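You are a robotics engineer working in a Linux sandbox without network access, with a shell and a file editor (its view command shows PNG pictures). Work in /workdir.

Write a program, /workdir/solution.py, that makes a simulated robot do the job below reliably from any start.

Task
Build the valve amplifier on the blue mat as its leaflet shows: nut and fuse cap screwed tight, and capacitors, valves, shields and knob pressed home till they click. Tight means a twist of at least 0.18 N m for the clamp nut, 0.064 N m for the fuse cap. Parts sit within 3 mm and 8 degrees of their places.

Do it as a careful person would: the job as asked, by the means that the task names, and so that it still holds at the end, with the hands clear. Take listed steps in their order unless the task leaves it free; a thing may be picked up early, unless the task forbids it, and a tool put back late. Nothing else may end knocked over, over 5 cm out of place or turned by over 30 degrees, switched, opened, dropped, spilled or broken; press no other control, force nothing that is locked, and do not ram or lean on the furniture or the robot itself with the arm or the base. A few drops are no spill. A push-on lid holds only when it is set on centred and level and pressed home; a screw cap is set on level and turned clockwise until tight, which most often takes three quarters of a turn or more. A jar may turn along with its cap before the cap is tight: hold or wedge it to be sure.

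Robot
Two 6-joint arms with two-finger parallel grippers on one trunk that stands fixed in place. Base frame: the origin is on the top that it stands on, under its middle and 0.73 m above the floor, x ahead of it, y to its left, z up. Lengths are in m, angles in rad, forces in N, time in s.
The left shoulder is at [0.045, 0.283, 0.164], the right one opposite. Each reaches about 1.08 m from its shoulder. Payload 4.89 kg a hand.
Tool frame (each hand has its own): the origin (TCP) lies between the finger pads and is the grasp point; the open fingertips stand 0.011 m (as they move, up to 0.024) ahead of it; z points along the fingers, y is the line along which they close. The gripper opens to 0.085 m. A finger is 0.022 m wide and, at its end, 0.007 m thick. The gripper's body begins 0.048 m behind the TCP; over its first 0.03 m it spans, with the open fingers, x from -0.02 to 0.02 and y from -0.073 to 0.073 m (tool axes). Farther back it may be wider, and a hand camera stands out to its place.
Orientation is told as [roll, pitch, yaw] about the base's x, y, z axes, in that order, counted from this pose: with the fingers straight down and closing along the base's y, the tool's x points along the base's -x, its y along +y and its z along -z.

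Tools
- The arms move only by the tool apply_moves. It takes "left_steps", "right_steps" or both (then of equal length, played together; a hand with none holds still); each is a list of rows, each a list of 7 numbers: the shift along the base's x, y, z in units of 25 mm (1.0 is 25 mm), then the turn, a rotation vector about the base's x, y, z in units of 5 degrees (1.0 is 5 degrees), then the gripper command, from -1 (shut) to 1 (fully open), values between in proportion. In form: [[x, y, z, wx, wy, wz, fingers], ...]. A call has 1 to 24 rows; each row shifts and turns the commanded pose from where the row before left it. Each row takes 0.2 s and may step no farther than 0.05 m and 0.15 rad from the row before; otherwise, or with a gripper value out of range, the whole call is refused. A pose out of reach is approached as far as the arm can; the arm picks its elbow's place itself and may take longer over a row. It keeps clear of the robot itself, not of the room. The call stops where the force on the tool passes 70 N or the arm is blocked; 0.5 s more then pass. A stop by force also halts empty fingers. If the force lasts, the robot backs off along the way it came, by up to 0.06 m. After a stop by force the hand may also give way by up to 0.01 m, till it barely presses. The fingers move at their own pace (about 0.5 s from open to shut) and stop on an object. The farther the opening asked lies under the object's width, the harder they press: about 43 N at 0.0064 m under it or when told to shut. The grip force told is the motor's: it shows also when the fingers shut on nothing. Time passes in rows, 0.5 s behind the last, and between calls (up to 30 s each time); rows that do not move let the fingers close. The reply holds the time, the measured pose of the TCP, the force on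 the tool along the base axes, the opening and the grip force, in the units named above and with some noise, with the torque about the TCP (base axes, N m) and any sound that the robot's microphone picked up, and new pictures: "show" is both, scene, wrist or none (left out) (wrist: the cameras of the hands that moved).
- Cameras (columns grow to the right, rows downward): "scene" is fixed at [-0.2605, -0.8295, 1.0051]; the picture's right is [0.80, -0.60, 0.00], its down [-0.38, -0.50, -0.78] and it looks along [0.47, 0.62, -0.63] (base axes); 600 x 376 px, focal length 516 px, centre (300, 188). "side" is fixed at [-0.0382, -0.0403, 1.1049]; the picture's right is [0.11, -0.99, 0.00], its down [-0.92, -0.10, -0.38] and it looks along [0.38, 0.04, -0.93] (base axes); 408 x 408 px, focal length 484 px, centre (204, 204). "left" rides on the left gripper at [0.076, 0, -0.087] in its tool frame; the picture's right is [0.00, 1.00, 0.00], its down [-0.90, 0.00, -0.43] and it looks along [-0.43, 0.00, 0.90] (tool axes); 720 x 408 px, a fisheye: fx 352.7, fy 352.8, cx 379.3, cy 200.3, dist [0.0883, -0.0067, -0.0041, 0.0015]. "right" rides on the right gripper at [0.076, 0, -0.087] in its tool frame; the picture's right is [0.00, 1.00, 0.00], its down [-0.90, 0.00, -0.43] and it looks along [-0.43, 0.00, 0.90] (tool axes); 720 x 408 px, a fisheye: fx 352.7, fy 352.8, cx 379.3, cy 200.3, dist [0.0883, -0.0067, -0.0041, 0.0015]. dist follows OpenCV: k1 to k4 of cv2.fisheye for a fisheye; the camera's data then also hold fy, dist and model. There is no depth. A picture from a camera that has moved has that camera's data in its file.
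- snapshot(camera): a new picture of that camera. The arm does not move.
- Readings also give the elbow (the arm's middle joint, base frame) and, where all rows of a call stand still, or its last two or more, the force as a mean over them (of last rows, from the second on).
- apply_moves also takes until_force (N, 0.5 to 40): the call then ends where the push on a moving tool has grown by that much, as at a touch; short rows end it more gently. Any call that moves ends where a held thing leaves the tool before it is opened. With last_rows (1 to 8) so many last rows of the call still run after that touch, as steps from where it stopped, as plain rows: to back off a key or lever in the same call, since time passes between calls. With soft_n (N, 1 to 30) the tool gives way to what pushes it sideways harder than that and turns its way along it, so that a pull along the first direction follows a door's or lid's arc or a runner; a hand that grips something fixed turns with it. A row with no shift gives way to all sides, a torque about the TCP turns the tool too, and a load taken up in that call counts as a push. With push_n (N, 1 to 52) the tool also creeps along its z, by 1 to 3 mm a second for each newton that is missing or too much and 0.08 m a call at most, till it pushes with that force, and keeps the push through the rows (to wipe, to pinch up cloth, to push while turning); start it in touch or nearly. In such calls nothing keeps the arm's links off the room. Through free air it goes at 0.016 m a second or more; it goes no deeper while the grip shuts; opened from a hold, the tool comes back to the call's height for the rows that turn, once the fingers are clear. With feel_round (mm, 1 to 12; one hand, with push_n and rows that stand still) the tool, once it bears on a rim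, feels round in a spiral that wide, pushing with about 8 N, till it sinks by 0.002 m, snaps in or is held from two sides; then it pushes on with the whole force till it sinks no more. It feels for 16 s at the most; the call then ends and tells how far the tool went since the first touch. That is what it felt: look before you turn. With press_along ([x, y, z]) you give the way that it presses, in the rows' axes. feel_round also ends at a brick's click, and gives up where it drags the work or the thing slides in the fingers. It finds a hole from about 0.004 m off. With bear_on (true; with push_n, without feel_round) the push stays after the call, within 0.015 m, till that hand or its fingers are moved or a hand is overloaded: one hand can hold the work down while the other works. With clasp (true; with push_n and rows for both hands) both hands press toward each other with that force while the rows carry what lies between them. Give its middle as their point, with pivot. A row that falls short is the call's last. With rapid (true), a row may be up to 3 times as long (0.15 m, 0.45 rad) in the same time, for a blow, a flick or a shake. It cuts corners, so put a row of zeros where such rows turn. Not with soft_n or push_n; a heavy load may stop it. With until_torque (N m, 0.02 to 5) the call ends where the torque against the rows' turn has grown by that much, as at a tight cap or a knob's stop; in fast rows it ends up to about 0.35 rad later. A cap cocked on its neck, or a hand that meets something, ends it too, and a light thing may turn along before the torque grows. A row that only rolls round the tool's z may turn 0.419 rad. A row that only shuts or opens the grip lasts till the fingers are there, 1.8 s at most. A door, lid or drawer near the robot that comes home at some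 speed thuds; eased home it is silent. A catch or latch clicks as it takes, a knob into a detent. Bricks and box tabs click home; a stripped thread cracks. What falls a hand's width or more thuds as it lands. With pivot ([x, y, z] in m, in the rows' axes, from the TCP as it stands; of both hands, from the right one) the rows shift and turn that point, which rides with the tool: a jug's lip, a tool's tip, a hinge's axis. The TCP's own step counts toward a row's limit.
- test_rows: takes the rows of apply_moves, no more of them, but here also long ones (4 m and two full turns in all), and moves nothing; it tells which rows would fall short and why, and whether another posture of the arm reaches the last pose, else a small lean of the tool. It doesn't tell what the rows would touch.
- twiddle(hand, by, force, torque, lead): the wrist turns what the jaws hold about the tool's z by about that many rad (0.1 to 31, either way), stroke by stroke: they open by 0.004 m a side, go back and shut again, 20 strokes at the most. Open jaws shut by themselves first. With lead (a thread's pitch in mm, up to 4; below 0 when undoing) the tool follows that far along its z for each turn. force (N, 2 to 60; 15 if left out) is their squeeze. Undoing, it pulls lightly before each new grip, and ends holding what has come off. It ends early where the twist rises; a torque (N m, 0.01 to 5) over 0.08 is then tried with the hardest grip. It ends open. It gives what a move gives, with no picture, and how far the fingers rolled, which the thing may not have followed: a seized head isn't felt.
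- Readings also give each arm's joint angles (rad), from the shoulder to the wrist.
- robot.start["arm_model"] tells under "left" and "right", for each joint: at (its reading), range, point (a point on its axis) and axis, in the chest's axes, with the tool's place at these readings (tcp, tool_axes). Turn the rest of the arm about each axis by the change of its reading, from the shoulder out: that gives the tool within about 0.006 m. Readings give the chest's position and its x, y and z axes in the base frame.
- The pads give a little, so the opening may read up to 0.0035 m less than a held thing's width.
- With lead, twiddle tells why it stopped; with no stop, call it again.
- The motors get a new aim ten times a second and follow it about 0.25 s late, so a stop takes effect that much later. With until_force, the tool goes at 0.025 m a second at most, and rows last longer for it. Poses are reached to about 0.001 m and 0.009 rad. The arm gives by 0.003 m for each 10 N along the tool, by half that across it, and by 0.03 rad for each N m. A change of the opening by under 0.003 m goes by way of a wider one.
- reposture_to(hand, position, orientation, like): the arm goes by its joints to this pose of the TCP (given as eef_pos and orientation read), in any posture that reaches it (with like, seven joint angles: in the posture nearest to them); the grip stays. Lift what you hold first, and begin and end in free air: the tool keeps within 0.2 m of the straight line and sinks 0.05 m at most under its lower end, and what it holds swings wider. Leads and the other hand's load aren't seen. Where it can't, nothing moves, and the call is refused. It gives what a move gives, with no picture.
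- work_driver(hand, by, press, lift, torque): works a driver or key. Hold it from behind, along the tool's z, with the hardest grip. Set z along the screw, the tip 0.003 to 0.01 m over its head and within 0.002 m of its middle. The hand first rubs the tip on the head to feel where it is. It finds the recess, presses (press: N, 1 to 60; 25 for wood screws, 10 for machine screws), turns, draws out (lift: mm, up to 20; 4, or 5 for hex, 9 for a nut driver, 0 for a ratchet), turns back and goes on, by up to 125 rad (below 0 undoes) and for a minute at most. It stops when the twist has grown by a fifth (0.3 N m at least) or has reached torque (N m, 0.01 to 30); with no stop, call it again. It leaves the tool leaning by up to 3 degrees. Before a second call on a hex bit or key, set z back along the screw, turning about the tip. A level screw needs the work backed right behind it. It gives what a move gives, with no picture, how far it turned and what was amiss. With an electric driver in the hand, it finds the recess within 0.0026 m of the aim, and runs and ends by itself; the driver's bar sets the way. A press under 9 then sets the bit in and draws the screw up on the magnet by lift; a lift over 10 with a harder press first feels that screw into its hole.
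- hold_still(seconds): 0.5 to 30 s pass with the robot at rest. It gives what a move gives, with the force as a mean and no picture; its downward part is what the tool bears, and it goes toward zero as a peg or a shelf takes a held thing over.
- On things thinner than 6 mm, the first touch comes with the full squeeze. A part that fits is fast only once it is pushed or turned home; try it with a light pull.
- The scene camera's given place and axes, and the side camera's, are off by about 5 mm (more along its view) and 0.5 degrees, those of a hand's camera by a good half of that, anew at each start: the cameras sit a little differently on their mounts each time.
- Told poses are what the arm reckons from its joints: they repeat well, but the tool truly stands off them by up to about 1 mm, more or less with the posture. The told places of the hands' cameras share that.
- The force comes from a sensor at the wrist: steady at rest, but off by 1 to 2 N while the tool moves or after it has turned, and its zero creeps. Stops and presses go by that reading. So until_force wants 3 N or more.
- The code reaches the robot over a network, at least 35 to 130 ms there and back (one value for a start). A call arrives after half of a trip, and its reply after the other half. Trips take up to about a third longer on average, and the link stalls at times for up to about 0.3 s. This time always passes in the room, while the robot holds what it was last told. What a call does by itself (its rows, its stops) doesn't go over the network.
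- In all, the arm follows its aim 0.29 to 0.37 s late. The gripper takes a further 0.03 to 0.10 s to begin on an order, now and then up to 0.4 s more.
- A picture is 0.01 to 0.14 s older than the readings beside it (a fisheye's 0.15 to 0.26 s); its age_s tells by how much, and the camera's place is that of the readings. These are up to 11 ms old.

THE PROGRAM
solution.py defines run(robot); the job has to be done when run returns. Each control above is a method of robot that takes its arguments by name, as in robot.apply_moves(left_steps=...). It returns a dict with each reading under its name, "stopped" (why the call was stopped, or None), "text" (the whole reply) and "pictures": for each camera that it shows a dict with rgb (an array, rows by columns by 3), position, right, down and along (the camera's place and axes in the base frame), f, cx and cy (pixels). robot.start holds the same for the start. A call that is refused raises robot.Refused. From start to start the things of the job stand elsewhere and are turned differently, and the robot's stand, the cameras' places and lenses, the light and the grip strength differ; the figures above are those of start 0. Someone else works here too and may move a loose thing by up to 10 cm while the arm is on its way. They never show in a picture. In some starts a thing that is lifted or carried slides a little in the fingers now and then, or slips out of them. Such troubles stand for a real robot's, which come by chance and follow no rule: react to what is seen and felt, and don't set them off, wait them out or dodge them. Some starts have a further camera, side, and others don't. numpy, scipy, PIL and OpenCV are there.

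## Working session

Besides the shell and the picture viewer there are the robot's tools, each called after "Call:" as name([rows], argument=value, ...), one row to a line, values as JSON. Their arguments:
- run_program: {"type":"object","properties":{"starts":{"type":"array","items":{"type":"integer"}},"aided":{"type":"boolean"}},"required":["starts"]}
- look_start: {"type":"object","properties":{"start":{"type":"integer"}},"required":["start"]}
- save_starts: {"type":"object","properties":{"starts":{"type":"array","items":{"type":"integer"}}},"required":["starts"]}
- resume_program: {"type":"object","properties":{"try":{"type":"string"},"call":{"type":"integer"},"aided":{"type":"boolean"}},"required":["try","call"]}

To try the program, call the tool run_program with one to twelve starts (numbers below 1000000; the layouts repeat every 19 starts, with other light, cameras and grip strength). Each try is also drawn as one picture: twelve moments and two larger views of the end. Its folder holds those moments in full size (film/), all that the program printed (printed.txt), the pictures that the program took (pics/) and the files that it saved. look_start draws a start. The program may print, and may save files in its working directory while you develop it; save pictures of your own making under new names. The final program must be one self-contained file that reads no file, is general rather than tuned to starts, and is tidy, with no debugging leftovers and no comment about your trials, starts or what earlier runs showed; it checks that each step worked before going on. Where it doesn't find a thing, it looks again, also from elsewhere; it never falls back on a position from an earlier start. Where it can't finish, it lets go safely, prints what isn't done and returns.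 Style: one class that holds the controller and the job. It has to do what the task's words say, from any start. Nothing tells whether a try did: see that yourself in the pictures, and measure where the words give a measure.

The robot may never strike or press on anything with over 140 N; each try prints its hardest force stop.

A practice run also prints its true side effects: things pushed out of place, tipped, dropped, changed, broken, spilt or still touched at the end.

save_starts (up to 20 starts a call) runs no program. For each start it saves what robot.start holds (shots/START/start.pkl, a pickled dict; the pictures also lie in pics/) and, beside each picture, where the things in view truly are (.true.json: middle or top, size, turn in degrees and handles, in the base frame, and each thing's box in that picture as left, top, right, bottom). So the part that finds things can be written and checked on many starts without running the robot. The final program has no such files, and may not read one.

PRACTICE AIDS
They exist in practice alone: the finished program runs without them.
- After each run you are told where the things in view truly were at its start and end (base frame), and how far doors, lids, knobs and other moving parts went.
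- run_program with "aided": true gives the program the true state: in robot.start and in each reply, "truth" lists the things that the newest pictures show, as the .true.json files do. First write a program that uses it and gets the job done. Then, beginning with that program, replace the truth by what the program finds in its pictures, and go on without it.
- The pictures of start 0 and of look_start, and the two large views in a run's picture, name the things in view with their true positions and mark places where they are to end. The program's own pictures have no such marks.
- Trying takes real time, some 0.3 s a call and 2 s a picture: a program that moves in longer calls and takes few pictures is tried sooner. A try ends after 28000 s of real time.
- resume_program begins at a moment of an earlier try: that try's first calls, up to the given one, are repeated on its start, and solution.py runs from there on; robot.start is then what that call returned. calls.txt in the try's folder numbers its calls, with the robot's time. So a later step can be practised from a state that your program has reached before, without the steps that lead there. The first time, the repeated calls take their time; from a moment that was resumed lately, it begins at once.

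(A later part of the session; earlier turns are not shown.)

```bash
cd /workdir && cat dev/src/20_vision.py dev/src/30_class.py
```

```text
def round_kind(name):
    """A round thing's size, and the points by which it is known in a picture.

    Points are [toward the camera, sideways, along the axis]. For each slant of
    the line of sight, a table tells which of them the thing itself hides.
    """
    tubes = SHAPES[name]

    def paint_at(points):
        out, z = np.hypot(points[..., 0], points[..., 1]), points[..., 2]
        found = np.full(z.shape, -1)
        for outer, inner, low, high, paint in tubes:
            bulge = np.sqrt(np.clip(1 - ((z - low) / (high - low)) ** 2, 0, 1)) if inner < 0 else 1
            if paint != "glass":
                found[(out < outer * bulge) & (out >= inner) & (z >= low) & (z < high)] = list(PAINTS).index(paint)
        return found

    def seen(points):
        slants = np.linspace(0, np.pi, 37)
        sight = np.stack([np.sin(slants), 0 * slants, np.cos(slants)], -1)
        line = np.arange(0.8, 60, 0.8)[:, None, None, None] * sight[:, None] + np.array(points)
        return (paint_at(line) >= 0).sum(0) < 1

    edges, spots, domes = [], [], []
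    rings = {(r, z) for outer, inner, low, high, paint in tubes if inner >= 0 and paint != "glass"
             for r in (outer, inner) for z in (low, high) if r > 0}
    for r, z in sorted(rings):
        a, b, c, d = paint_at(np.array([[r + dr, 0, z + dz] for dr in (-0.2, 0.2) for dz in (-0.2, 0.2)]))
        if (a, b) != (c, d) and (a, c) != (b, d):
            count = 2 * int(np.clip(r, 5, 14))
            for out in heading((np.arange(count) + 0.5) * 2 * np.pi / count):
                edges.append((r * out + z * UP, np.cross(UP, out) * 2 * np.pi * r / count))
    for outer, inner, low, high, paint in tubes:
        if inner < 0:
            domes.append((outer * MM, low * MM, (high - low) * MM))
            spots.append((0, 0, high - 0.2))
            continue
        count = int(np.ceil((high - low) / 4.5))
        for z in low + (np.arange(count) + 0.5) * (high - low) / count:
            faint = 0.4 if paint == "glass" else 1.0
            edges += [((0, side * outer, z), faint * (high - low) / count * UP) for side in (-1, 1)]
        if paint != "glass":
            count = round((high - low) / 9)
            spots += [(outer - 0.2) * heading(angle) + (low + (k + 0.5) * (high - low) / count) * UP
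                      for k in range(count) for angle in (-0.7, 0.0, 0.7)]
            if outer - inner > 3:
                spots += [(outer + inner) / 2 * heading(k * np.pi / 2) + z * UP
                          for k in range(4) for z in (low + 0.2, high - 0.2)]
    points, tangents = np.array(edges, float).swapaxes(0, 1)
    spots = np.array(spots)
    paints = np.array(list(PAINTS.values()))[paint_at(spots)]
    return Record(name=name, radius=max(t[0] for t in tubes) * MM, height=max(t[3] for t in tubes) * MM,
                  points=points * MM, tangents=tangents * MM, points_seen=seen(points), domes=domes,
                  spots=spots * MM, spots_seen=seen(spots), paint=(paints[:, 0], paints[:, 1]))


KINDS = {name: round_kind(name) for name in SHAPES}


def facing(kind, feet, axes, camera):
    """Frames (as rows) of round things, turned toward the camera, and the slant of its line of sight."""
    sight = unit(camera - feet - kind.height / 2 * axes)
    sideways = unit(np.cross(axes, sight + 1e-7))
    slant = np.arccos(np.clip((sight * axes).sum(-1), -1, 1))
    return np.stack([np.cross(sideways, axes), sideways, axes], -2), slant


def slant_row(slant):
    return np.rint(slant * 36 / np.pi).astype(int)


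def round_outline(kind, feet, axes, camera, stride=1):
    """Edge points and their tangents, for a list of poses. Tangents of hidden points are zero."""
    frames, slant = facing(kind, feet, axes, camera)
    tangents = kind.tangents[::stride] * kind.points_seen[slant_row(slant), ::stride, None]
    points = np.broadcast_to(kind.points[::stride], tangents.shape)
    for radius, low, rise in kind.domes:
        angle = np.linspace(-1.4, 1.4, 9)[::min(stride, 4), None]
        far = unit(np.stack([-np.cos(slant) / rise, 0 * slant, np.sin(slant) / radius], -1))[:, None]
        sideways, scale = np.array([0.0, 1.0, 0.0]), np.array([radius, radius, rise])
        points = np.concatenate([points, (np.cos(angle) * far + np.sin(angle) * sideways) * scale + low * UP], 1)
        tangents = np.concatenate([tangents, (np.cos(angle) * sideways - np.sin(angle) * far) * scale * 0.35], 1)
    return feet[:, None] + points @ frames, tangents @ frames


def rectangle_outline(low, high, z, step=0.006):
    """Edge points and tangents of a level rectangle."""
    corners = np.array([[*low, z], [high[0], low[1], z], [*high, z], [low[0], high[1], z], [*low, z]])
    knots = np.concatenate([np.linspace(a, b, int(np.linalg.norm(b - a) / step) + 1, endpoint=False)
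                            for a, b in zip(corners, corners[1:])] + [corners[:1]])
    return (knots[1:] + knots[:-1]) / 2, np.diff(knots, axis=0)


def circle_outline(middle, radius):
    out = heading(np.arange(16) * np.pi / 8)
    return middle + radius * out, np.cross(UP, out) * radius * np.pi / 8


def mounted(chassis, fixture):
    """A fixture, or a part that is home, as it stands on the chassis."""
    foot = chassis.foot + chassis.axes @ (np.multiply(fixture[1:], MM) + PLATE_TOP * UP)
    return Record(kind=KINDS[fixture[0]], foot=foot, axis=chassis.axes[:, 2])


def uncovered(fixtures):
    """Those fixtures on which nothing wider has been put since."""
    return [one for k, one in enumerate(fixtures) if not any(
        later[1:3] == one[1:3] and KINDS[later[0]].radius > KINDS[one[0]].radius for later in fixtures[k + 1:])]


def outline(thing, camera):
    """Edge points and tangents of a round part, or of a flat thing with its fixtures."""
    if hasattr(thing, "kind"):
        points, tangents = round_outline(thing.kind, thing.foot[None], thing.axis[None], camera)
        return points[0], tangents[0]
    pieces = [(thing.foot + points @ thing.axes.T, tangents @ thing.axes.T) for points, tangents in thing.edges]
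    pieces += [outline(mounted(thing, fixture), camera) for fixture in uncovered(thing.fixtures)]
    return tuple(np.concatenate(column) for column in zip(*pieces))


def moved(thing, shift, turn=np.eye(3)):
    """A copy of a thing, turned about its foot and shifted."""
    other = copy.copy(thing)
    other.foot = thing.foot + shift
    if hasattr(thing, "kind"):
        other.axis = turn @ thing.axis
    else:
        other.axes = turn @ thing.axes
    return other


def box_range(origin, ways, middle, axes, half):
    """How far rays run before they meet a box."""
    start, way = (origin - middle) @ axes, ways @ axes + 1e-9
    entry = ((-np.sign(way) * half - start) / way).max(-1)
    leave = ((np.sign(way) * half - start) / way).min(-1)
    return np.where((entry < leave) & (entry > 0), entry, 9.0)


def capsule_range(origin, ways, a, b, radius):
    """About how far rays run before they meet a capsule."""
    line, offset = b - a, a - origin
    slope, ahead = ways @ line, ways @ offset
    share = np.clip((slope * ahead - offset @ line) / (line @ line - slope ** 2 + 1e-9), 0, 1)
    along = ahead + share * slope
    miss = ((offset + share[..., None] * line) ** 2).sum(-1) - along ** 2
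    return np.where((miss < radius ** 2) & (along > 0), along - np.sqrt(np.abs(radius ** 2 - miss)), 9.0)


def develop(view):
    """Adds to a view its colours, its gradients and how strongly and which way its edges run."""
    smooth = cv2.GaussianBlur(view.rgb.astype(np.float32), None, 0.9)
    red, green, blue = np.moveaxis(np.log(smooth + 6), -1, 0)
    view.tint = np.stack([(red - blue) / 2, red + blue - 2 * green, np.log(smooth.mean(-1) + 6)], -1)
    channels = smooth @ np.float32([[0.33, 0.35, 0.2], [0.34, -0.35, 0.2], [0.33, 0.0, -0.4]])
    dx, dy = (cv2.Scharr(channels, -1, *order) / 32 for order in ((1, 0), (0, 1)))
    strength = np.sqrt((dx * dx + dy * dy).sum(-1))
    noise = np.percentile(strength, 35) + 0.004 * np.median(smooth)
    view.dx, view.dy = dx / noise, dy / noise
    twice = np.stack([(dx * dx - dy * dy).sum(-1), 2 * (dx * dy).sum(-1)], -1)
    view.sharp = twice / (strength ** 2 + (2.5 * noise) ** 2)[..., None]
    scale = float(view.focal[0] * MM / np.clip(view.place[2], 0.15, 0.45))
    view.broad = cv2.GaussianBlur(view.sharp, None, 1.4 * scale)
    around = cv2.GaussianBlur(np.dstack([view.sharp, np.linalg.norm(view.sharp, axis=-1)]), None, 10 * scale)
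    view.busy = around[..., 2] - np.linalg.norm(around[..., :2], axis=-1)


def likeness(view, pixels, paint):
    """From 0 to 1, how much these pixels look like a paint."""
    mean, spread = paint
    return 1 / (1 + 0.12 * (((sample(view.tint, pixels) - view.white - mean) / spread) ** 2).sum(-1)) ** 3


def in_sight(view, points):
    """Pixels of points, and whether the picture shows them."""
    pixels = project(view, points)
    inside = ((pixels > 3) & (pixels < np.array(view.rgb.shape[1::-1]) - 4)).all(-1)
    return pixels, inside & (np.linalg.norm(points - view.place, axis=-1) < sample(view.depth, pixels / 4) + 0.004)


def traced(view, points, tangents):
    """An outline in a picture: its pixels, its normals, and the length in sight that each point stands for."""
    pixels, shown = in_sight(view, points)
    run = (project(view, points + 0.1 * tangents) - pixels) * 10
    return pixels, unit(run)[..., ::-1] * [1, -1], np.linalg.norm(run, axis=-1) * shown


def edge_support(field, pixels, normals):
    """From -1 to 1, how well the picture's edges run along an outline at each of its points."""
    values, (nx, ny) = sample(field, pixels), np.moveaxis(normals, -1, 0)
    return values[..., 0] * (nx * nx - ny * ny) + values[..., 1] * 2 * nx * ny


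def edge_offsets(view, thing, reach):
    """Finds the picture's edges near a thing's outline, within about this many metres.

    Gives the outline's points, how many pixels each lies off its edge, how that changes
    as the point moves, and how much the match is worth.
    """
    points, tangents = outline(thing, view.place)
    pixels, normals, length = traced(view, points, tangents)
    points, pixels, normals, length = (a[length > 0.5] for a in (points, pixels, normals, length))
    slopes = np.stack([((project(view, points + 1e-4 * e) - pixels) * normals).sum(1) for e in np.eye(3)], 1) * 1e4
    span = np.maximum(reach * np.linalg.norm(slopes, axis=1), 2.0)[:, None]
    steps = np.linspace(-1.3, 1.3, 27) * span
    line = pixels[:, None] + steps[..., None] * normals[:, None]
    band = line + np.array([-2, 0, 2])[:, None, None, None] * (normals[:, None, ::-1] * [1, -1])
    across = sample(view.dx, band) * normals[:, :1, None] + sample(view.dy, band) * normals[:, 1:, None]
    response = np.linalg.norm(across.mean(0), axis=-1)
    before, at, after = response[:, :-2], response[:, 1:-1], response[:, 2:]
    merit = ((at > before) & (at >= after)) * at ** 2 / (at ** 2 + 9) * np.exp(-(steps[:, 1:-1] / span) ** 2)
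    best = np.arange(len(points)), (merit * np.sqrt(at)).argmax(1)
    fine = (after - before)[best] / (2 * (2 * at - before - after)[best] + 1e-6)
    offsets = steps[:, 1:-1][best] + np.clip(fine, -1, 1) * 0.1 * span[:, 0]
    return Record(points=points, pixels=pixels, normals=normals, offsets=offsets, slopes=slopes,
                  worth=merit[best] * np.minimum(length / 6, 1), span=span[:, 0])


def camera_slopes(view, match):
    """How matched points shift along their normals with each of the camera's errors."""
    from_centre = match.pixels - view.centre
    zoom = (from_centre * match.normals).sum(1)
    return np.column_stack([-match.slopes @ view.axes, -np.cross(match.points - view.place, match.slopes) @ view.axes,
                            match.normals, zoom, zoom * ((from_centre / view.focal) ** 2).sum(1)])


def outline_score(views, thing):
    """From 0 to 1, how much of a thing's outline the pictures bear out."""
    total = weight = 0.0
    for view in views:
        pixels, normals, length = traced(view, *outline(thing, view.place))
        total += (edge_support(view.sharp, pixels, normals) * length).sum()
        weight += length.sum()
    return total / (weight + 30)



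def resemblance(views, kind, feet, axes, field="sharp", stride=1):
    """From 0 to 1, how well the pictures bear out a part's outline and colours at each of its poses."""
    edge, edge_weight, colour, colour_weight = np.zeros((4, len(feet)))
    middles = feet + kind.height / 2 * axes
    for view in views:
        sight = middles - view.place
        distance = np.linalg.norm(sight, axis=1)
        near = np.flatnonzero((distance < 0.5) & (np.abs(project(view, middles) / view.centre - 1) < 1.1).all(1))
        pixels, normals, length = traced(view, *round_outline(kind, feet[near], axes[near], view.place, stride))
        edge[near] += (edge_support(getattr(view, field), pixels, normals) * length).sum(1) * stride
        edge_weight[near] += length.sum(1) * stride
        frames, slant = facing(kind, feet[near], axes[near], view.place)
        pixels, shown = in_sight(view, feet[near, None] + kind.spots @ frames)
        weight = (shown & kind.spots_seen[slant_row(slant)]) / distance[near, None]
        colour[near] += (likeness(view, pixels, kind.paint) * weight).sum(1)
        colour_weight[near] += weight.sum(1)
    return edge / (edge_weight + 30) * np.sqrt(np.minimum(colour / (colour_weight + 1) / 0.45, 1))


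def leaning(tilts, count=24):
    """Axes that lean from the upright by these angles in degrees, all round."""
    return np.array([np.sin(tilt) * heading(k * 2 * np.pi / count) + np.cos(tilt) * UP
                     for tilt in np.radians(tilts) for k in range(count if np.sin(tilt) > 0.01 else 1)])


def resting_foot(kind, places, axes):
    """Where the feet of parts are that rest with their middles over these places."""
    upright = np.abs(axes[..., 2:])
    height = upright * kind.height / 2 + np.sqrt(np.maximum(1 - upright ** 2, 0)) * kind.radius
    return places + height * UP - kind.height / 2 * axes


def middle_of(part):
    return part.foot + part.kind.height / 2 * part.axis


def part_gap(points, part):
    return cylinder_gap(points, part.foot, part.axis, part.kind.radius, part.kind.height)


def overlap(a, b):
    """Whether two parts would take up the same room."""
    return min(part_gap(np.vstack([part_spheres(one)[:, :3], middle_of(one)]), other).min()
               for one, other in ((a, b), (b, a))) < -0.003


def carried(hold, pose):
    """A part that is held so in the tool frame, as it stands in the base frame."""
    axes = tool_axes(pose)
    return Record(kind=hold.kind, foot=pose[:3] + axes @ hold.foot, axis=axes @ hold.axis)


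def gripped(part, pose):
    """A part in the tool frame, as the fingers square and centre it."""
    axes = tool_axes(pose)
    axis = part.axis @ axes
    axis = unit(axis * ([0, 1, 0] if abs(axis[1]) > 0.7 else [1, 0, 1]))
    middle = (middle_of(part) - pose[:3]) @ axes * [1, 0, 1]
< truncated lines 297-344 >
...- home) * MM, done=False, misfits=0)
                      for name, fixture, fastening, rim, home in STEPS
                      for at, x, y, _ in FIXTURES if at == fixture]

    # ------------------------------------------------------------------ the arms and the room

    def pose(self, hand):
        return np.array([*self.reading[hand + "_eef_pos"], *self.reading[hand + "_orientation"]])

    def opening(self, hand):
        return self.reading[hand + "_gripper_width"]

    def arm_base(self, hand):
        return np.add(self.robot.start["arm_model"][hand]["point"][0], self.robot.start["chest position"])

    def posture(self, hand, poses):
        """The arm's links as capsules, its wrist's roll, and whether its joints allow each pose."""
        model = self.robot.start["arm_model"][hand]
        upper, fore, shoulder_out, wrist_out, wrist_link, tool_length = 0.425, 0.392, 0.138, 0.127, 0.1, 0.242
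        base, axes = self.arm_base(hand), tool_axes(poses)
        along = axes[:, :, 2]
        wrist = poses[:, :3] - tool_length * along
        d = wrist - base
        distance = np.maximum(np.hypot(d[:, 0], d[:, 1]), wrist_out)
        azimuth = np.arctan2(d[:, 1], d[:, 0]) - INWARD[hand] * np.arcsin(wrist_out / distance)
        out, across = heading(azimuth), heading(azimuth + np.pi / 2)
        inward = INWARD[hand] * across
        link = unit(np.cross(along, across))
        end = wrist - wrist_link * link - wrist_out * inward
        reach, rise = ((end - base) * out).sum(1), end[:, 2] - base[2]
        bend = np.arccos(np.clip((reach ** 2 + rise ** 2 - upper ** 2 - fore ** 2) / (2 * upper * fore), -1, 1))
        lean = np.arctan2(reach, rise) - np.arctan2(fore * np.sin(bend), upper + fore * np.cos(bend))
        roll = np.arctan2(-(axes[:, :, 1] * link).sum(1), -(axes[:, :, 0] * link).sum(1))
        allowed = (distance > wrist_out + 0.04) & (bend > 0.4) & (np.abs((along * across).sum(1)) < 0.93)
        for angle, joint in ((lean, 1), (bend, 3), (roll, 6)):
            allowed &= (angle > model["range"][joint][0] + 0.08) & (angle < model["range"][joint][1] - 0.08)
        elbow = base + upper * (np.sin(lean)[:, None] * out + np.cos(lean)[:, None] * UP)
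        hub = np.broadcast_to(base, elbow.shape)
        links = [(hub - 0.16 * UP, hub + 0.02 * UP, 0.07),
                 (hub, hub + 0.158 * inward, 0.063),
                 (hub + shoulder_out * inward, elbow + shoulder_out * inward, 0.053),
                 (elbow + 0.02 * inward, elbow + 0.15 * inward, 0.062),
                 (elbow, end, 0.045),
                 (end - 0.015 * inward, end + wrist_out * inward, 0.043),
                 (wrist - 0.12 * link, wrist, 0.043),
                 (wrist - 0.02 * along, wrist + 0.06 * along, 0.043)]
        return Record(links=links, azimuth=azimuth, roll=roll, allowed=allowed)

    def room_gap(self, points):
        """Distance from the walls and from the leaflets that lean behind the mats."""
        if self.mat is None:
            return np.ones(points.shape[:-1])
        x, y, z = np.moveaxis((points - self.mat.foot) @ self.mat.axes, -1, 0)
        leaflet = np.maximum((LEAFLET_FOOT + LEAFLET_SLOPE * z - x) / np.hypot(1, LEAFLET_SLOPE), z - LEAFLET_TOP)
        return np.minimum.reduce([LEFT_WALL - y, FAR_WALL - x, leaflet])

    def body_clearance(self, hand, poses, spheres, idle_pose=None):
        """For each pose, the least gap of arm and hand from the room and from the robot itself."""
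        poses = np.atleast_2d(poses)
        posture = self.posture(hand, poses)
        points = [placed(poses, spheres)]
        radii = [spheres[:, 3]]
        for a, b, radius in posture.links[:1:-1]:
            count = int(np.linalg.norm(b[0] - a[0]) / 0.05) + 2
            points.append(np.linspace(a, b, count, axis=1))
            radii.append(np.full(count, radius))
        near_hand = sum(len(r) for r in radii[:3])
        points, radii = np.concatenate(points, 1), np.concatenate(radii)
        idle_pose = self.pose(OTHER[hand]) if idle_pose is None else idle_pose
        gaps = [self.room_gap(points), mast_gap(points)]
        gaps += [capsule_gap(points, *link) for link in self.posture(OTHER[hand], idle_pose[None]).links]
        gaps.append(capsule_gap(points, idle_pose[:3] - 0.04 * tool_axes(idle_pose)[:, 2],
                                idle_pose[:3] - 0.11 * tool_axes(idle_pose)[:, 2], 0.1))
        gap = np.minimum.reduce(gaps)
        for a, b, radius in posture.links[:5]:
            own = capsule_gap(points[:, :near_hand], a[:, None], b[:, None], radius)
            gap[:, :near_hand] = np.minimum(gap[:, :near_hand], own)
        gap[:, len(spheres):] = np.minimum(gap[:, len(spheres):], points[:, len(spheres):, 2] - LOOSE_TOP)
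        return np.where(posture.allowed, (gap - radii).min(1), -1.0)

    def things_gap(self, points, but=None):
        """Distance from the mast, the rack, the chassis with all that is on it, and every loose part but one."""
        gap = np.minimum(mast_gap(points), 0.1)
        if self.chassis is None:
            return gap
        for box in (slab(self.rack, RACK_HALF, RACK_TOP), slab(self.chassis, CHASSIS_HALF, PLATE_TOP)):
            gap = np.minimum(gap, box_gap(points, *box))
        low, high = points.reshape(-1, 3).min(0, initial=9) - 0.1, points.reshape(-1, 3).max(0, initial=-9) + 0.1
        for part in self.parts + [mounted(self.chassis, fixture) for fixture in self.chassis.fixtures]:
            if part is not but and (low < middle_of(part)).all() and (middle_of(part) < high).all():
                gap = np.minimum(gap, part_gap(points, part))
        return gap

    def hand_clearance(self, poses, spheres, but=None, floor=-1.0):
        """For each pose, the least gap of the hand from the things on the bench and from a floor."""
        poses = np.atleast_2d(poses)
        points = placed(poses, spheres)
        return (np.minimum(self.things_gap(points, but), points[..., 2] - floor) - spheres[:, 3]).min(1)

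    def loaded_spheres(self, hand):
        """The hand as it is now, with what it holds."""
        spheres = hand_spheres(self.opening(hand))
        more = part_spheres(self.held[hand]) if self.held[hand] else hand_spheres(self.asked[hand])
        return np.concatenate([spheres, more])

    # ------------------------------------------------------------------ moving

    def note(self, reply):
        """Keeps a reply's readings and sounds; tells why the call stopped or fell short, if it did."""
        self.reading.update(reply)
        self.heard += str(reply.get("heard") or "")
        return reply["stopped"] or next((reply[key] for key in reply if "out of reach" in key), None)

    def rows(self, hand, poses):
        """The rows that lead through these poses, the first of which is where the hand stands."""
        turns = Rotation.from_euler("xyz", poses[:, 3:])
        grip = np.full(len(poses) - 1, np.clip(2 * self.asked[hand] / FULL_OPENING - 1, -1, 1))
        return np.column_stack([np.diff(poses[:, :3], axis=0) / 0.025,
                                (turns[1:] * turns[:-1].inv()).as_rotvec(degrees=True) / 5, grip]).tolist()

    def follow(self, hand, poses, **options):
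        rows = self.rows(hand, poses)
        self.parked[hand] = None
        for first in range(0, len(rows), 24):
            stopped = self.note(self.robot.apply_moves(**{hand + "_steps": rows[first:first + 24]}, **options))
            if stopped:
                break
        self.aimed[hand] = self.pose(hand) if stopped or "push_n" in options else poses[-1]
        return stopped

    def glide(self, hand, goal, step=0.03, **options):
        """Moves in a straight line; tells why it was stopped, if it was."""
        start = self.aimed[hand]
        goal = np.append(goal[:5], start[5] + wrap(goal[5] - start[5]))
        return None if np.abs(goal - start).max() < 1e-5 else self.follow(hand, between(start, goal, step), **options)

    def stay(self, hand, rows=1, **options):
        return self.follow(hand, np.tile(self.aimed[hand], (rows + 1, 1)), **options)

    def set_opening(self, hand, opening):
        self.asked[hand] = opening
        self.stay(hand)

    def route(self, hand, goal):
        """A clear way to a pose, above all loose things; None if there is none."""
        start, spheres = self.aimed[hand], self.loaded_spheres(hand)
        ends = self.posture(hand, np.array([start, goal]))
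        turn = np.diff(ends.azimuth + ends.roll)[0]
        end = np.append(goal[:5], start[5] + turn + wrap(goal[5] - start[5] - turn))
        hubs = [None] + [(x, -INWARD[hand] * y) for x, y in ((0.33, 0.1), (0.3, -0.05), (0.42, 0.27), (0.4, -0.2))]
        for hub, height in itertools.product(hubs, (None, 0.0, 0.16, 0.22, 0.3, 0.4, max(start[2], end[2]))):
            stops = [start, end]
            if height is not None:
                level = max(height, min(start[2], end[2]))
                stops[1:1] = [shifted(pose, (level - pose[2]) * UP) for pose in stops]
            if hub is not None:
                half = len(stops) // 2
                via = np.append(hub, (stops[half - 1][2:] + stops[half][2:]) / 2)
                stops.insert(half, turned(via, self.posture(hand, via[None]).azimuth[0] - ends.azimuth.mean()))
            legs = [between(a, b)[1:] for a, b in zip(stops, stops[1:]) if np.abs(b - a).max() > 1e-6]
            poses = np.concatenate([[start]] + (legs or [[end]]))
            posture = self.posture(hand, poses)
            if not posture.allowed[1:].all() or np.abs(np.diff(posture.roll)).max() > 1:
                continue
            fine = np.concatenate([poses[:1], (poses[1:] + poses[:-1]) / 2, poses[1:]])
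            gaps = (self.body_clearance(hand, fine, spheres), self.hand_clearance(fine, spheres, floor=LOOSE_TOP))
            if all(gap.min() > min(0.02, gap[0] - 0.002, max(gap[-1] - 0.002, 0.003)) for gap in gaps):
                return poses
        return None

    def travel(self, hand, goal):
        """Goes to a pose by a clear way; tells whether it got there."""
        poses = self.route(hand, goal)
        if poses is None or self.follow(hand, poses):
            return False
        return np.linalg.norm(self.pose(hand)[:3] - goal[:3]) < 0.01

    def park_pose(self, hand, swing):
        """High over the bench, the upper arm upright and swung inward by this angle."""
        azimuth = INWARD[hand] * swing
        across = azimuth + INWARD[hand] * np.pi / 2
        place = self.arm_base(hand) + 0.38 * heading(azimuth) + 0.127 * heading(across) + 0.48 * UP
        return np.array([*place, 0.0, 0.0, across])

    def park(self, hand, swing=0.0):
        if self.parked[hand] != swing and self.travel(hand, self.park_pose(hand, swing)):
            self.parked[hand] = swing
        return self.parked[hand] == swing

    def make_room(self, hand, swing=0.0):
        """Parks the other arm, so that this one can work; draws this one back first if it is in the way."""
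        if self.park(OTHER[hand], swing):
            return True
        drawn_back = np.array([0.3, -INWARD[hand] * 0.15, 0.2, *self.aimed[hand][3:5], 0.0])
        return self.travel(hand, drawn_back) and self.park(OTHER[hand], swing)

    # ------------------------------------------------------------------ looking

    def snap(self, hand):
        """A new picture of a hand's camera, once the arm is at rest."""
        self.note(self.robot.hold_still(seconds=0.7))
        picture = self.robot.snapshot(camera=hand)["pictures"][hand]
        view = Record(hand=hand, pose=self.pose(hand), opening=self.opening(hand), rgb=picture["rgb"],
                      idle_pose=self.pose(OTHER[hand]),
                      told_place=np.array(picture["position"]),
                      told_axes=np.column_stack([picture["right"], picture["down"], picture["along"]]),
                      told_focal=np.array([picture["f"], picture["fy"]]), told_dist=np.array(picture["dist"]),
                      told_centre=np.array([picture["cx"], picture["cy"]]))
        self.prepare(view)
        return view

    def prepare(self, view):
        view.sway, view.white = np.zeros(6), self.white[view.hand]
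        self.aim(view)
        develop(view)
        self.shade(view)

    def aim(self, view):
        """Corrects a view's camera by what is known of how it sits on its mount."""
        mount = self.mount[view.hand]
        view.place = view.told_place + view.told_axes @ (mount[:3] + view.sway[:3])
        view.axes = view.told_axes @ Rotation.from_rotvec(mount[3:6] + view.sway[3:]).as_matrix()
        view.centre = view.told_centre + mount[6:8]
        view.focal = view.told_focal * (1 + mount[8])
        view.dist = view.told_dist + [mount[9], 0, 0, 0]

    def shade(self, view):
        """Works out how far a view's camera sees before the robot or the chassis is in the way."""
        rows, columns = view.rgb.shape[:2]
        ways = rays(view, np.stack(np.meshgrid(np.arange(0, columns + 1, 4), np.arange(0, rows + 1, 4)), -1))
        axes, half, tip = tool_axes(view.pose), view.opening / 2, fingertip(view.opening)
        boxes = [MAST_PLATE]
        for side in (-1, 1):
            boxes += [(view.pose[:3] + axes @ [0, side * (half + 0.006), tip - 0.02], axes, [0.011, 0.006, 0.02]),
                      (view.pose[:3] + axes @ [0, side * (half + 0.018), tip - 0.07], axes, [0.02, 0.02, 0.035])]
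        if self.chassis is not None:
            boxes.append(slab(self.chassis, CHASSIS_HALF - 0.002, PLATE_TOP - 0.002))
        capsules = [MAST_POLE, (0.01 * UP, 0.05 * UP, 0.048)]
        for hand, pose in ((view.hand, view.pose), (OTHER[view.hand], view.idle_pose)):
            capsules += [(a[0], b[0], radius) for a, b, radius in self.posture(hand, pose[None]).links[:3]]
        ranges = [box_range(view.place, ways, *box) for box in boxes]
        ranges += [capsule_range(view.place, ways, *capsule) for capsule in capsules]
        view.depth = cv2.erode(np.minimum.reduce(ranges).astype(np.float32), np.ones((2, 2)))

    def look_at(self, hand, target, yaw, distance, leeway=0.8):
        """A list with one picture of a place from about this direction; empty if the hand cannot get there."""
        options = itertools.product(np.linspace(-leeway, leeway, 9), (0.0, -0.25, -0.5, 0.2), (1.0, 1.2, 1.45))
        options = sorted(options, key=lambda o: abs(o[0]) + 1.5 * abs(o[1]) + 3 * o[2])
        poses = np.array([pose_with(CAMERA_PLACE + distance * farther * CAMERA_ALONG, target, yaw + turn, pitch)
                          for turn, pitch, farther in options])
        if not self.held[hand]:
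            self.asked[hand] = FULL_OPENING
        spheres = self.loaded_spheres(hand)
        clear = self.body_clearance(hand, poses, spheres) > 0.02
        clear &= self.hand_clearance(poses, spheres, floor=LOOSE_TOP - 0.01) > 0.012
        for pose in poses[clear][:4]:
            if self.travel(hand, pose):
                return [self.snap(hand)]
        return []
```

```bash
cd /workdir && sed -n 288,330p dev/src/20_vision.py; sed -n 1,25p dev/src/30_class.py; cat dev/src/40_find.py
```

```text
    return Record(kind=hold.kind, foot=pose[:3] + axes @ hold.foot, axis=axes @ hold.axis)


def gripped(part, pose):
    """A part in the tool frame, as the fingers square and centre it."""
    axes = tool_axes(pose)
    axis = part.axis @ axes
    axis = unit(axis * ([0, 1, 0] if abs(axis[1]) > 0.7 else [1, 0, 1]))
    middle = (middle_of(part) - pose[:3]) @ axes * [1, 0, 1]
    return Record(kind=part.kind, foot=middle - part.kind.height / 2 * axis, axis=axis)


def side_hold(kind, slant=0.0, rank=0, aside=0.0, depth=3.0):
    """A hold on a part's mantle, at a point of the pads that lies so many mm aside and behind their tips."""
    axis = np.array([np.sin(slant), 0.0, -np.cos(slant)])
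    point = np.array([aside * MM, 0.0, fingertip(2 * kind.radius) - depth * MM])
    return Record(kind=kind, foot=point - GRIP_HEIGHTS[kind.name][rank] * MM * axis, axis=axis)


def detour_holds(part):
    """Other ways to hold a part, only to set it down elsewhere, with what each costs; the cheapest first."""
    kind, holds = part.kind, []
    spheres = hand_spheres(2 * kind.radius)
    pad_points = [(0, 3), (-7, 3), (7, 3), (-9.5, 1.5), (9.5, 1.5)]
    for slant, rank, (aside, depth) in itertools.product(
            np.radians(np.arange(-150, 151, 10)), range(len(GRIP_HEIGHTS[kind.name])), pad_points):
        lean = abs(abs(slant) - np.arccos(np.clip(part.axis[2], -1, 1)))
        if lean < 1.1:
            cost = 0.7 * slant ** 2 + 0.3 * lean ** 2 + 0.15 * rank + 0.004 * aside ** 2
            hold = side_hold(kind, slant, rank, aside, depth)
            over_ground = ((spheres[:, :3] - hold.foot) @ hold.axis - 1.2 * spheres[:, 3]).min()
            can_stand = over_ground > 0.001 and abs(slant) < 1.1
            holds.append((cost + 2.0 * (not can_stand), hold))
    if abs(part.axis[2]) < 0.2:
        for axis in (np.eye(3)[1], -np.eye(3)[1]):
            middle = (fingertip(kind.height) - kind.radius / 2) * UP
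            holds.append((4.0, Record(kind=kind, foot=middle - kind.height / 2 * axis, axis=axis)))
    return sorted(holds, key=lambda option: option[0])

class AmplifierBuilder:
    """The controller of both arms, and the job."""

    def __init__(self, robot):
        self.robot = robot
        self.reading = dict(robot.start)
        self.asked = {hand: FULL_OPENING for hand in HANDS}
        self.aimed = {hand: self.pose(hand) for hand in HANDS}
        self.parked = {hand: None for hand in HANDS}
        self.mount = {hand: np.zeros(len(CAMERA_LEEWAY)) for hand in HANDS}
        self.white = {hand: np.zeros(3) for hand in HANDS}
        self.held = {hand: None for hand in HANDS}
        self.heard = ""
        self.parts = []
        self.fuse_in_rack = True
        self.mat = self.chassis = self.rack = self.clutter = None
        self.seats = [Record(kind=KINDS[name], fixture=(name, x, y, home), fastening=fastening,
                             rim=(rim - home) * MM, done=False, misfits=0)
                      for name, fixture, fastening, rim, home in STEPS
                      for at, x, y, _ in FIXTURES if at == fixture]

    # ------------------------------------------------------------------ the arms and the room

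    def pose(self, hand):
    def fit(self, views, things, leeways, reaches=(4, 3, 2, 1.2, 1.2), calibrate=()):
        """Moves things until their outlines lie on the pictures' edges, and gives the moved copies.

        A thing's leeway is the likely error of its place and turn, as six numbers or as a matrix
        whose columns are the ways it may move. Reaches are in mm, one for each round.
        The cameras of the hands in calibrate are adjusted along with the things: how each sits
        on its mount, and how far the arm swayed from its told pose in each view.
        """
        bases = [np.diag(leeway) if np.ndim(leeway) == 1 else leeway for leeway in leeways]
        first, size = 6 * len(things), len(CAMERA_LEEWAY)
        mounts = {hand: first + size * k + np.arange(size) for k, hand in enumerate(calibrate)}
        sways = first + size * len(calibrate) + np.arange(6 * len(views) * bool(calibrate)).reshape(-1, 6)
        gone = np.concatenate([np.zeros(first)] + [self.mount[hand] / CAMERA_LEEWAY for hand in calibrate]
                              + [view.sway / SWAY_LEEWAY for view in views[:len(sways)]])
        for reach in reaches:
            matches = []
            for (n, view), (k, thing) in itertools.product(enumerate(views), enumerate(things)):
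                match = edge_offsets(view, thing, reach * MM)
                rows = np.zeros((len(match.points), len(gone)))
                turning = np.cross(match.points - thing.foot, match.slopes)
                rows[:, 6 * k:6 * k + 6] = np.hstack([match.slopes, turning]) @ bases[k]
                if view.hand in calibrate:
                    slopes = camera_slopes(view, match)
                    rows[:, mounts[view.hand]] = slopes * CAMERA_LEEWAY
                    rows[:, sways[n]] = slopes[:, :6] * SWAY_LEEWAY
                matches.append((rows, match.offsets, match.worth, match.span))
            rows, offsets, worth, span = (np.concatenate(column) for column in zip(*matches))
            step = np.zeros(len(gone))
            for tolerance in (0.6, 0.4, 0.3, 0.3):
                weighted = rows.T * worth / (1 + ((offsets - rows @ step) / (tolerance * span)) ** 2) ** 2
                step = np.linalg.solve(weighted @ rows + np.eye(len(gone)), weighted @ offsets - gone)
            gone += step
            changes = [basis @ part for basis, part in zip(bases, step[:first].reshape(-1, 6))]
            things = [moved(thing, change[:3], Rotation.from_rotvec(change[3:]).as_matrix())
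                      for thing, change in zip(things, changes)]
            for hand in calibrate:
                self.mount[hand] = gone[mounts[hand]] * CAMERA_LEEWAY
            for view, columns in zip(views, sways):
                view.sway = gone[columns] * SWAY_LEEWAY
            for view in views:
                self.aim(view)
        return things

    def paint_map(self, views, points, paint):
        """How much each point looks like this paint, over the views that show it."""
        total, count = np.zeros(points.shape[:-1]), np.full(points.shape[:-1], 0.2)
        for view in views:
            pixels, shown = in_sight(view, points)
            total += shown * likeness(view, pixels, PAINTS[paint])
            count += shown
        return total / count

    def match_flat(self, views, height, paint, pattern, yaws):
        """Where a level pattern of one paint lies best: its middle and its axes."""
        cell = 0.004
        places = level_grid((-0.3, -0.7), (0.9, 0.8), cell, height)
        found = self.paint_map(views, places, paint).astype(np.float32)
        offsets = level_grid((-0.32, -0.32), (0.321, 0.321), cell, 0.0)
        best = None
        for yaw in yaws:
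            x, y, _ = np.moveaxis(np.abs(offsets @ yawed(yaw)), -1, 0)
            merit = cv2.filter2D(found, -1, pattern(x, y).astype(np.float32), borderType=cv2.BORDER_CONSTANT)
            if best is None or merit.max() > best[0]:
                best = merit.max(), places.reshape(-1, 3)[merit.argmax()] * [1, 1, 0], yawed(yaw)
        return best[1:]

    def balance_white(self, views):
        """Takes the bare bench beside the mat as each camera's measure of colour and lightness."""
        places = level_grid((0.0, -0.3), (0.5, 0.5), 0.01, 0.0)
        if self.mat is not None:
            x, y, _ = np.moveaxis((places - self.mat.foot) @ self.mat.axes, -1, 0)
            places = places[(x < -MAT_HALF[0]) | (y > MAT_HALF[1])]
        for hand in {view.hand for view in views}:
            tints = []
            for view in views:
                if view.hand == hand:
                    pixels, shown = in_sight(view, places)
                    tints.append(sample(view.tint, pixels)[shown])
            tints = np.concatenate(tints)
            warmth = tints[:, 0]
            self.white[hand][:] = np.median(tints[np.abs(warmth - np.percentile(warmth, 75)) < 0.1], axis=0)

    def find_mat(self, views):
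        def pattern(x, y):
            beyond = np.maximum(x - MAT_HALF[0], y - MAT_HALF[1])
            return np.clip(-beyond / 0.002, -1, 1) * (np.abs(beyond) < 0.03)

        foot, axes = self.match_flat(views, MAT_TOP, "mat", pattern, np.radians(np.arange(-20, 21, 2)))
        mat = Record(foot=foot, axes=axes, edges=[rectangle_outline(-MAT_HALF, MAT_HALF, MAT_TOP, 0.012)], fixtures=[])
        mat, = self.fit(views, [mat], [FLAT_LEEWAY], (8, 5, 3))
        self.mat = mat if outline_score(views, mat) > LIKELY else None
        return self.mat is not None

    def find_chassis(self, views):
        """Finds the chassis by its wooden cheeks, and tells its front from its back by its fixtures."""
        def pattern(x, y):
            beyond = np.maximum(np.abs(x - 0.135) - 0.006, y - CHASSIS_HALF[1])
            return np.clip(0.5 - beyond / 0.004, 0, 1) - 0.25 * (beyond < 0.02)

        foot, axes = self.match_flat(views, MAT_TOP + CHEEK_TOP, "wood", pattern, np.radians(np.arange(0, 180, 2)))
        cheek = np.array([PLATE_HALF[0], -CHASSIS_HALF[1]])
        points, tangents = rectangle_outline(-PLATE_HALF, PLATE_HALF, PLATE_TOP)
        lengthwise = tangents[:, 1] == 0
        edges = [rectangle_outline(cheek, CHASSIS_HALF, CHEEK_TOP), rectangle_outline(-CHASSIS_HALF, -cheek, CHEEK_TOP),
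                 (points[lengthwise], tangents[lengthwise])]
        fixtures = FIXTURES + [seat.fixture for seat in self.seats if seat.done]
        return self.either_way(views, Record(foot=foot + MAT_TOP * UP, axes=axes, edges=edges, fixtures=fixtures))

    def find_rack(self, views):
        def pattern(x, y):
            beyond = np.maximum(x - RACK_HALF[0], y - RACK_HALF[1])
            return np.clip(-beyond / 0.002, -1, 1) * (beyond < 0.02)

        foot, axes = self.match_flat(views, MAT_TOP + RACK_TOP, "white", pattern, np.radians(np.arange(0, 180, 2)))
        edges = [rectangle_outline(-RACK_HALF, RACK_HALF, RACK_TOP)]
        edges += [circle_outline([x * MM, 0, RACK_TOP], radius * MM) for x, radius in RACK_HOLES]
        return self.either_way(views, Record(foot=foot + MAT_TOP * UP, axes=axes, edges=edges, fixtures=[]))

    def either_way(self, views, flat):
        """Fits a flat thing as it is and turned end for end, and gives the better."""
        guesses = self.fit(views, [flat, moved(flat, 0.0, yawed(np.pi))], [FLAT_LEEWAY] * 2, (8, 6, 4, 2))
        return max(guesses, key=lambda guess: outline_score(views, guess))

    def on_ground(self, places):
        """These places, set down on what lies there: the bench, a mat, the rack or the chassis."""
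        places = np.array(places, float)
        x, y, _ = np.moveaxis((places - self.mat.foot) @ self.mat.axes, -1, 0)
        height = MAT_TOP * ((np.abs(x) < MAT_HALF[0]) & (y < MAT_HALF[1]))
        for thing, half, top in ((self.rack, RACK_HALF, RACK_TOP), (self.chassis, CHASSIS_HALF, PLATE_TOP)):
            over = (np.abs((places - thing.foot) @ thing.axes)[..., :2] < half).all(-1)
            height = np.where(over, thing.foot[2] + top, height)
        places[..., 2] = height
        return places

    def busyness(self, views, places):
        """How much it looks as though some small thing stood at each of these places."""
        points = places + 0.008 * UP
        total, weight = np.zeros(points.shape[:-1]), np.full(points.shape[:-1], 2.5)
        for view in views:
            pixels, shown = in_sight(view, points)
            share = shown / np.linalg.norm(points - view.place, axis=-1) ** 3
            total += share * sample(view.busy, pixels)
            weight += share
        return total / weight

    def settle(self, views, part, reaches=(4, 3, 2, 1.2)):
        """A copy of a resting part, fitted to the pictures, with its score.

        It is taken to stand or lie level, unless it fits clearly better when it may lean.
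        """
        def fitted(guess, sink, tip):
            guess, = self.fit(views, [guess], [np.array([0.005, 0.005, sink, tip, tip, 0.2])], reaches)
            if guess.kind.name in EITHER_WAY_UP and guess.axis[2] < -0.2:
                guess.foot, guess.axis = guess.foot + guess.kind.height * guess.axis, -guess.axis
            guess.score = resemblance(views, guess.kind, guess.foot[None], guess.axis[None])[0]
            return guess

        level = fitted(part, 0.0003, 0.001)
        if len(views) < 2 or level.score < LIKELY / 2:
            return level
        free = fitted(level, 0.002, 0.15)
        return free if free.score > level.score + 0.04 else level

    def search(self, views, kind, places, axes, count):
        """The likeliest poses of a part that rests over one of these places along one of these axes."""
        feet = resting_foot(kind, places[:, None], axes).reshape(-1, 3)
        axes = np.tile(axes, (len(places), 1))
        for stride, keep in ((7, 1500), (1, 300)):
            merit = [resemblance(views, kind, feet[k:k + 2000], axes[k:k + 2000], "broad", stride)
                     for k in range(0, len(feet) + 1, 2000)]
            best = np.argsort(-np.concatenate(merit))[:keep]
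            feet, axes = feet[best], axes[best]
        found = []
        while len(feet) and len(found) < count:
            found.append(self.settle(views, Record(kind=kind, foot=feet[0], axis=axes[0])))
            apart = (np.linalg.norm(feet - feet[0], axis=1) > 0.008) | (axes @ axes[0] < 0.8)
            feet, axes = feet[apart], axes[apart]
        return found

    def is_vacant(self, part):
        """Whether nothing that is known takes up a part's room."""
        known = self.parts + [mounted(self.chassis, fixture) for fixture in self.chassis.fixtures]
        inside = box_gap(part_spheres(part)[:, :3], *slab(self.chassis, CHASSIS_HALF, PLATE_TOP)).min() < -0.01
        return not inside and not any(overlap(part, other) for other in known)

    def wanted(self, kind):
        """How many parts of this kind should be lying about."""
        return (sum(seat.kind is kind and not seat.done for seat in self.seats)
                - sum(hold is not None and hold.kind is kind for hold in self.held.values()))

    def missing(self, kind):
        return self.wanted(kind) - sum(part.kind is kind for part in self.parts)

    def candidates(self, views, places, kinds, tilts):
        """Poses of parts of these kinds that the pictures suggest among these places, the best first."""
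        places = places[self.things_gap(places + 0.008 * UP) > 0.004]
        found = [part for kind in kinds for part in self.search(views, kind, places, leaning(tilts), 5)]
        return sorted(found, key=lambda part: -part.score)

    def busy_places(self, views, low, high):
        places = self.on_ground(level_grid(low, high, 0.003, 0.0)).reshape(-1, 3)
        places = places[self.room_gap(places) > -0.01]
        busyness = self.busyness(views, places)
        return places[busyness > 0.16], busyness[busyness > 0.16]

    def racked_fuse(self):
        foot = self.rack.foot + self.rack.axes @ [RACK_HOLES[0][0] * MM, 0.0, RACK_FLOOR]
        return Record(kind=KINDS["fuse"], foot=foot, axis=UP, score=SURE, racked=True)

    def take_stock(self, views):
        """Finds all loose parts anew: first those that stand, then those that lie, lean or stand on their heads."""
        places, busyness = self.busy_places(views, self.mat.foot + [NEAR_EDGE, -LEFT_WALL, 0],
                                            self.mat.foot + [FAR_WALL, LEFT_WALL, 0])
        self.parts = [self.racked_fuse()] if self.fuse_in_rack else []
        doubtful = []
        for tilts in ([0], [90, 180], [25, 45, 65], []):
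            kinds = [kind for kind in KINDS.values() if self.missing(kind) > 0]
            doubtful += self.candidates(views, places, kinds, tilts) if tilts else []
            for part in sorted(doubtful, key=lambda part: -part.score):
                if part.score > (SURE if tilts else LIKELY) and self.missing(part.kind) > 0 and self.is_vacant(part):
                    self.parts.append(part)
        strange = (busyness > 0.3) & (self.things_gap(places + 0.008 * UP) > 0.012)
        self.clutter = KDTree(np.vstack([places[strange] + 0.012 * UP, -UP]))

    def survey(self, turn=0.0, calibrate=()):
        """Looks over the whole bench with both hands; tells whether the chassis was found."""
        views = []
        for hand, sights in SURVEY.items():
            self.make_room(hand)
            for x, y, yaw in sights:
                views += self.look_at(hand, self.mat.foot + self.mat.axes @ [x, y, 0.0], yaw + turn, 0.34)
        self.balance_white(views)
        self.chassis = None
        for view in views:
            self.shade(view)
        self.rack, self.chassis = self.find_rack(views), self.find_chassis(views)
        for hand in calibrate:
            self.make_room(hand)
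            for yaw in np.array([1.6, 0.0, -1.6]) + 1.6 * (hand == "right"):
                views += self.look_at(hand, self.chassis.foot + PLATE_TOP * UP, yaw + turn, 0.21)
        for view in views:
            self.shade(view)
        corners = self.chassis.foot + (np.array([[1, 1], [1, -1], [-1, 1], [-1, -1]]) * CHASSIS_HALF) @ self.chassis.axes.T[:2]
        level = np.abs((corners - self.mat.foot) @ self.mat.axes)[:, :2] < MAT_HALF + 0.02
        self.chassis, self.mat, self.rack = self.fit(
            views, [self.chassis, self.mat, self.rack], [FLAT_LEEWAY if level.all() else TIPPED_LEEWAY] + [FLAT_LEEWAY] * 2,
            (7, 5, 4, 3, 2, 1.5, 1.2), calibrate)
        self.take_stock(views)
        return outline_score(views, self.chassis) > SURE

    def find_bench(self):
        """Finds the blue mat, then everything on and around it, and calibrates the hands' cameras."""
        views = []
        for hand in HANDS:
            self.glide(hand, shifted(self.aimed[hand], [-0.02, 0.0, 0.08]))
        for swing in (0.0, 0.3, -0.2):
            views += [self.snap(hand) for hand in HANDS if self.park(hand, swing)]
            self.balance_white(views)
            if self.find_mat(views):
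                return any(self.survey(turn, HANDS) for turn in (0.0, 0.6))
        return False

    def locate(self, views, part):
        """Fits a part to close pictures, and notes what has newly turned up around it; None if it is gone."""
        self.parts = [other for other in self.parts if other is not part]
        if hasattr(part, "racked"):
            self.rack, = self.fit(views[-1:], [self.rack], [NEAR_LEEWAY])
            self.parts.append(self.racked_fuse())
            return self.parts[-1]
        middle = middle_of(part)
        places = self.on_ground(level_grid(middle - 0.015, middle + 0.016, 0.003, 0.0)).reshape(-1, 3)
        guesses = [self.settle(views, part)] + self.search(views, part.kind, places, leaning([0, 90, 180]), 3)
        best = max(guesses, key=lambda guess: guess.score + 0.04 * (guess.axis @ part.axis))
        best = self.settle(views[-1:], best, (2, 1.2))
        if best.score < LIKELY:
            return None
        self.parts.append(best)
        places, _ = self.busy_places(views[-1:], middle - 0.08, middle + 0.08)
        kinds = [kind for kind in KINDS.values() if self.wanted(kind) > 0 and kind.name != "fuse"]
        for other in self.candidates(views, places, kinds, [0]):
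            if other.score > SURE + 0.05 and self.is_vacant(other):
                self.parts.append(other)
        return best

    def check_chassis(self, view):
        """Fits the chassis to a close picture; tells whether it is still about where it was."""
        chassis, = self.fit([view], [self.chassis], [NEAR_LEEWAY])
        if outline_score([view], chassis) < LIKELY:
            return False
        self.chassis = chassis
        return True

    def check_hold(self, view):
        """Follows the held part if the picture shows that it has slid in the fingers."""
        part, axes = carried(self.held[view.hand], view.pose), tool_axes(view.pose)
        pad = view.pose[:3] + 0.012 * axes[:, 2]
        slides = np.array(list(itertools.product(np.arange(-8, 9, 2) * MM, np.arange(-12, 17, 2) * MM,
                                                 np.arange(-0.4, 0.41, 0.08))))
        turns = Rotation.from_rotvec(slides[:, 2:] * axes[:, 1])
        feet, leans = pad + turns.apply(part.foot - pad) + slides[:, :2] @ axes.T[::2], turns.apply(part.axis)
        best = resemblance([view], part.kind, feet, leans, "broad").argmax()
        leeway = np.zeros((6, 6))
        leeway[:3, :3], leeway[3:, 3] = axes * [0.003, 0.0005, 0.003], 0.1 * axes[:, 1]
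        slid, = self.fit([view], [Record(kind=part.kind, foot=feet[best], axis=leans[best])], [leeway], (2, 1.5, 1, 1))
        firm, = self.fit([view], [part], [leeway * [0.03, 1, 0.03, 0.02, 0, 0]], (1.5, 1, 1))
        scores = resemblance([view], part.kind, np.array([firm.foot, slid.foot]), np.array([firm.axis, slid.axis]))
        if scores[1] > max(scores[0] + 0.06, LIKELY):
            self.held[view.hand] = gripped(slid, view.pose)
        return scores, gripped(firm, view.pose), gripped(slid, view.pose)
```

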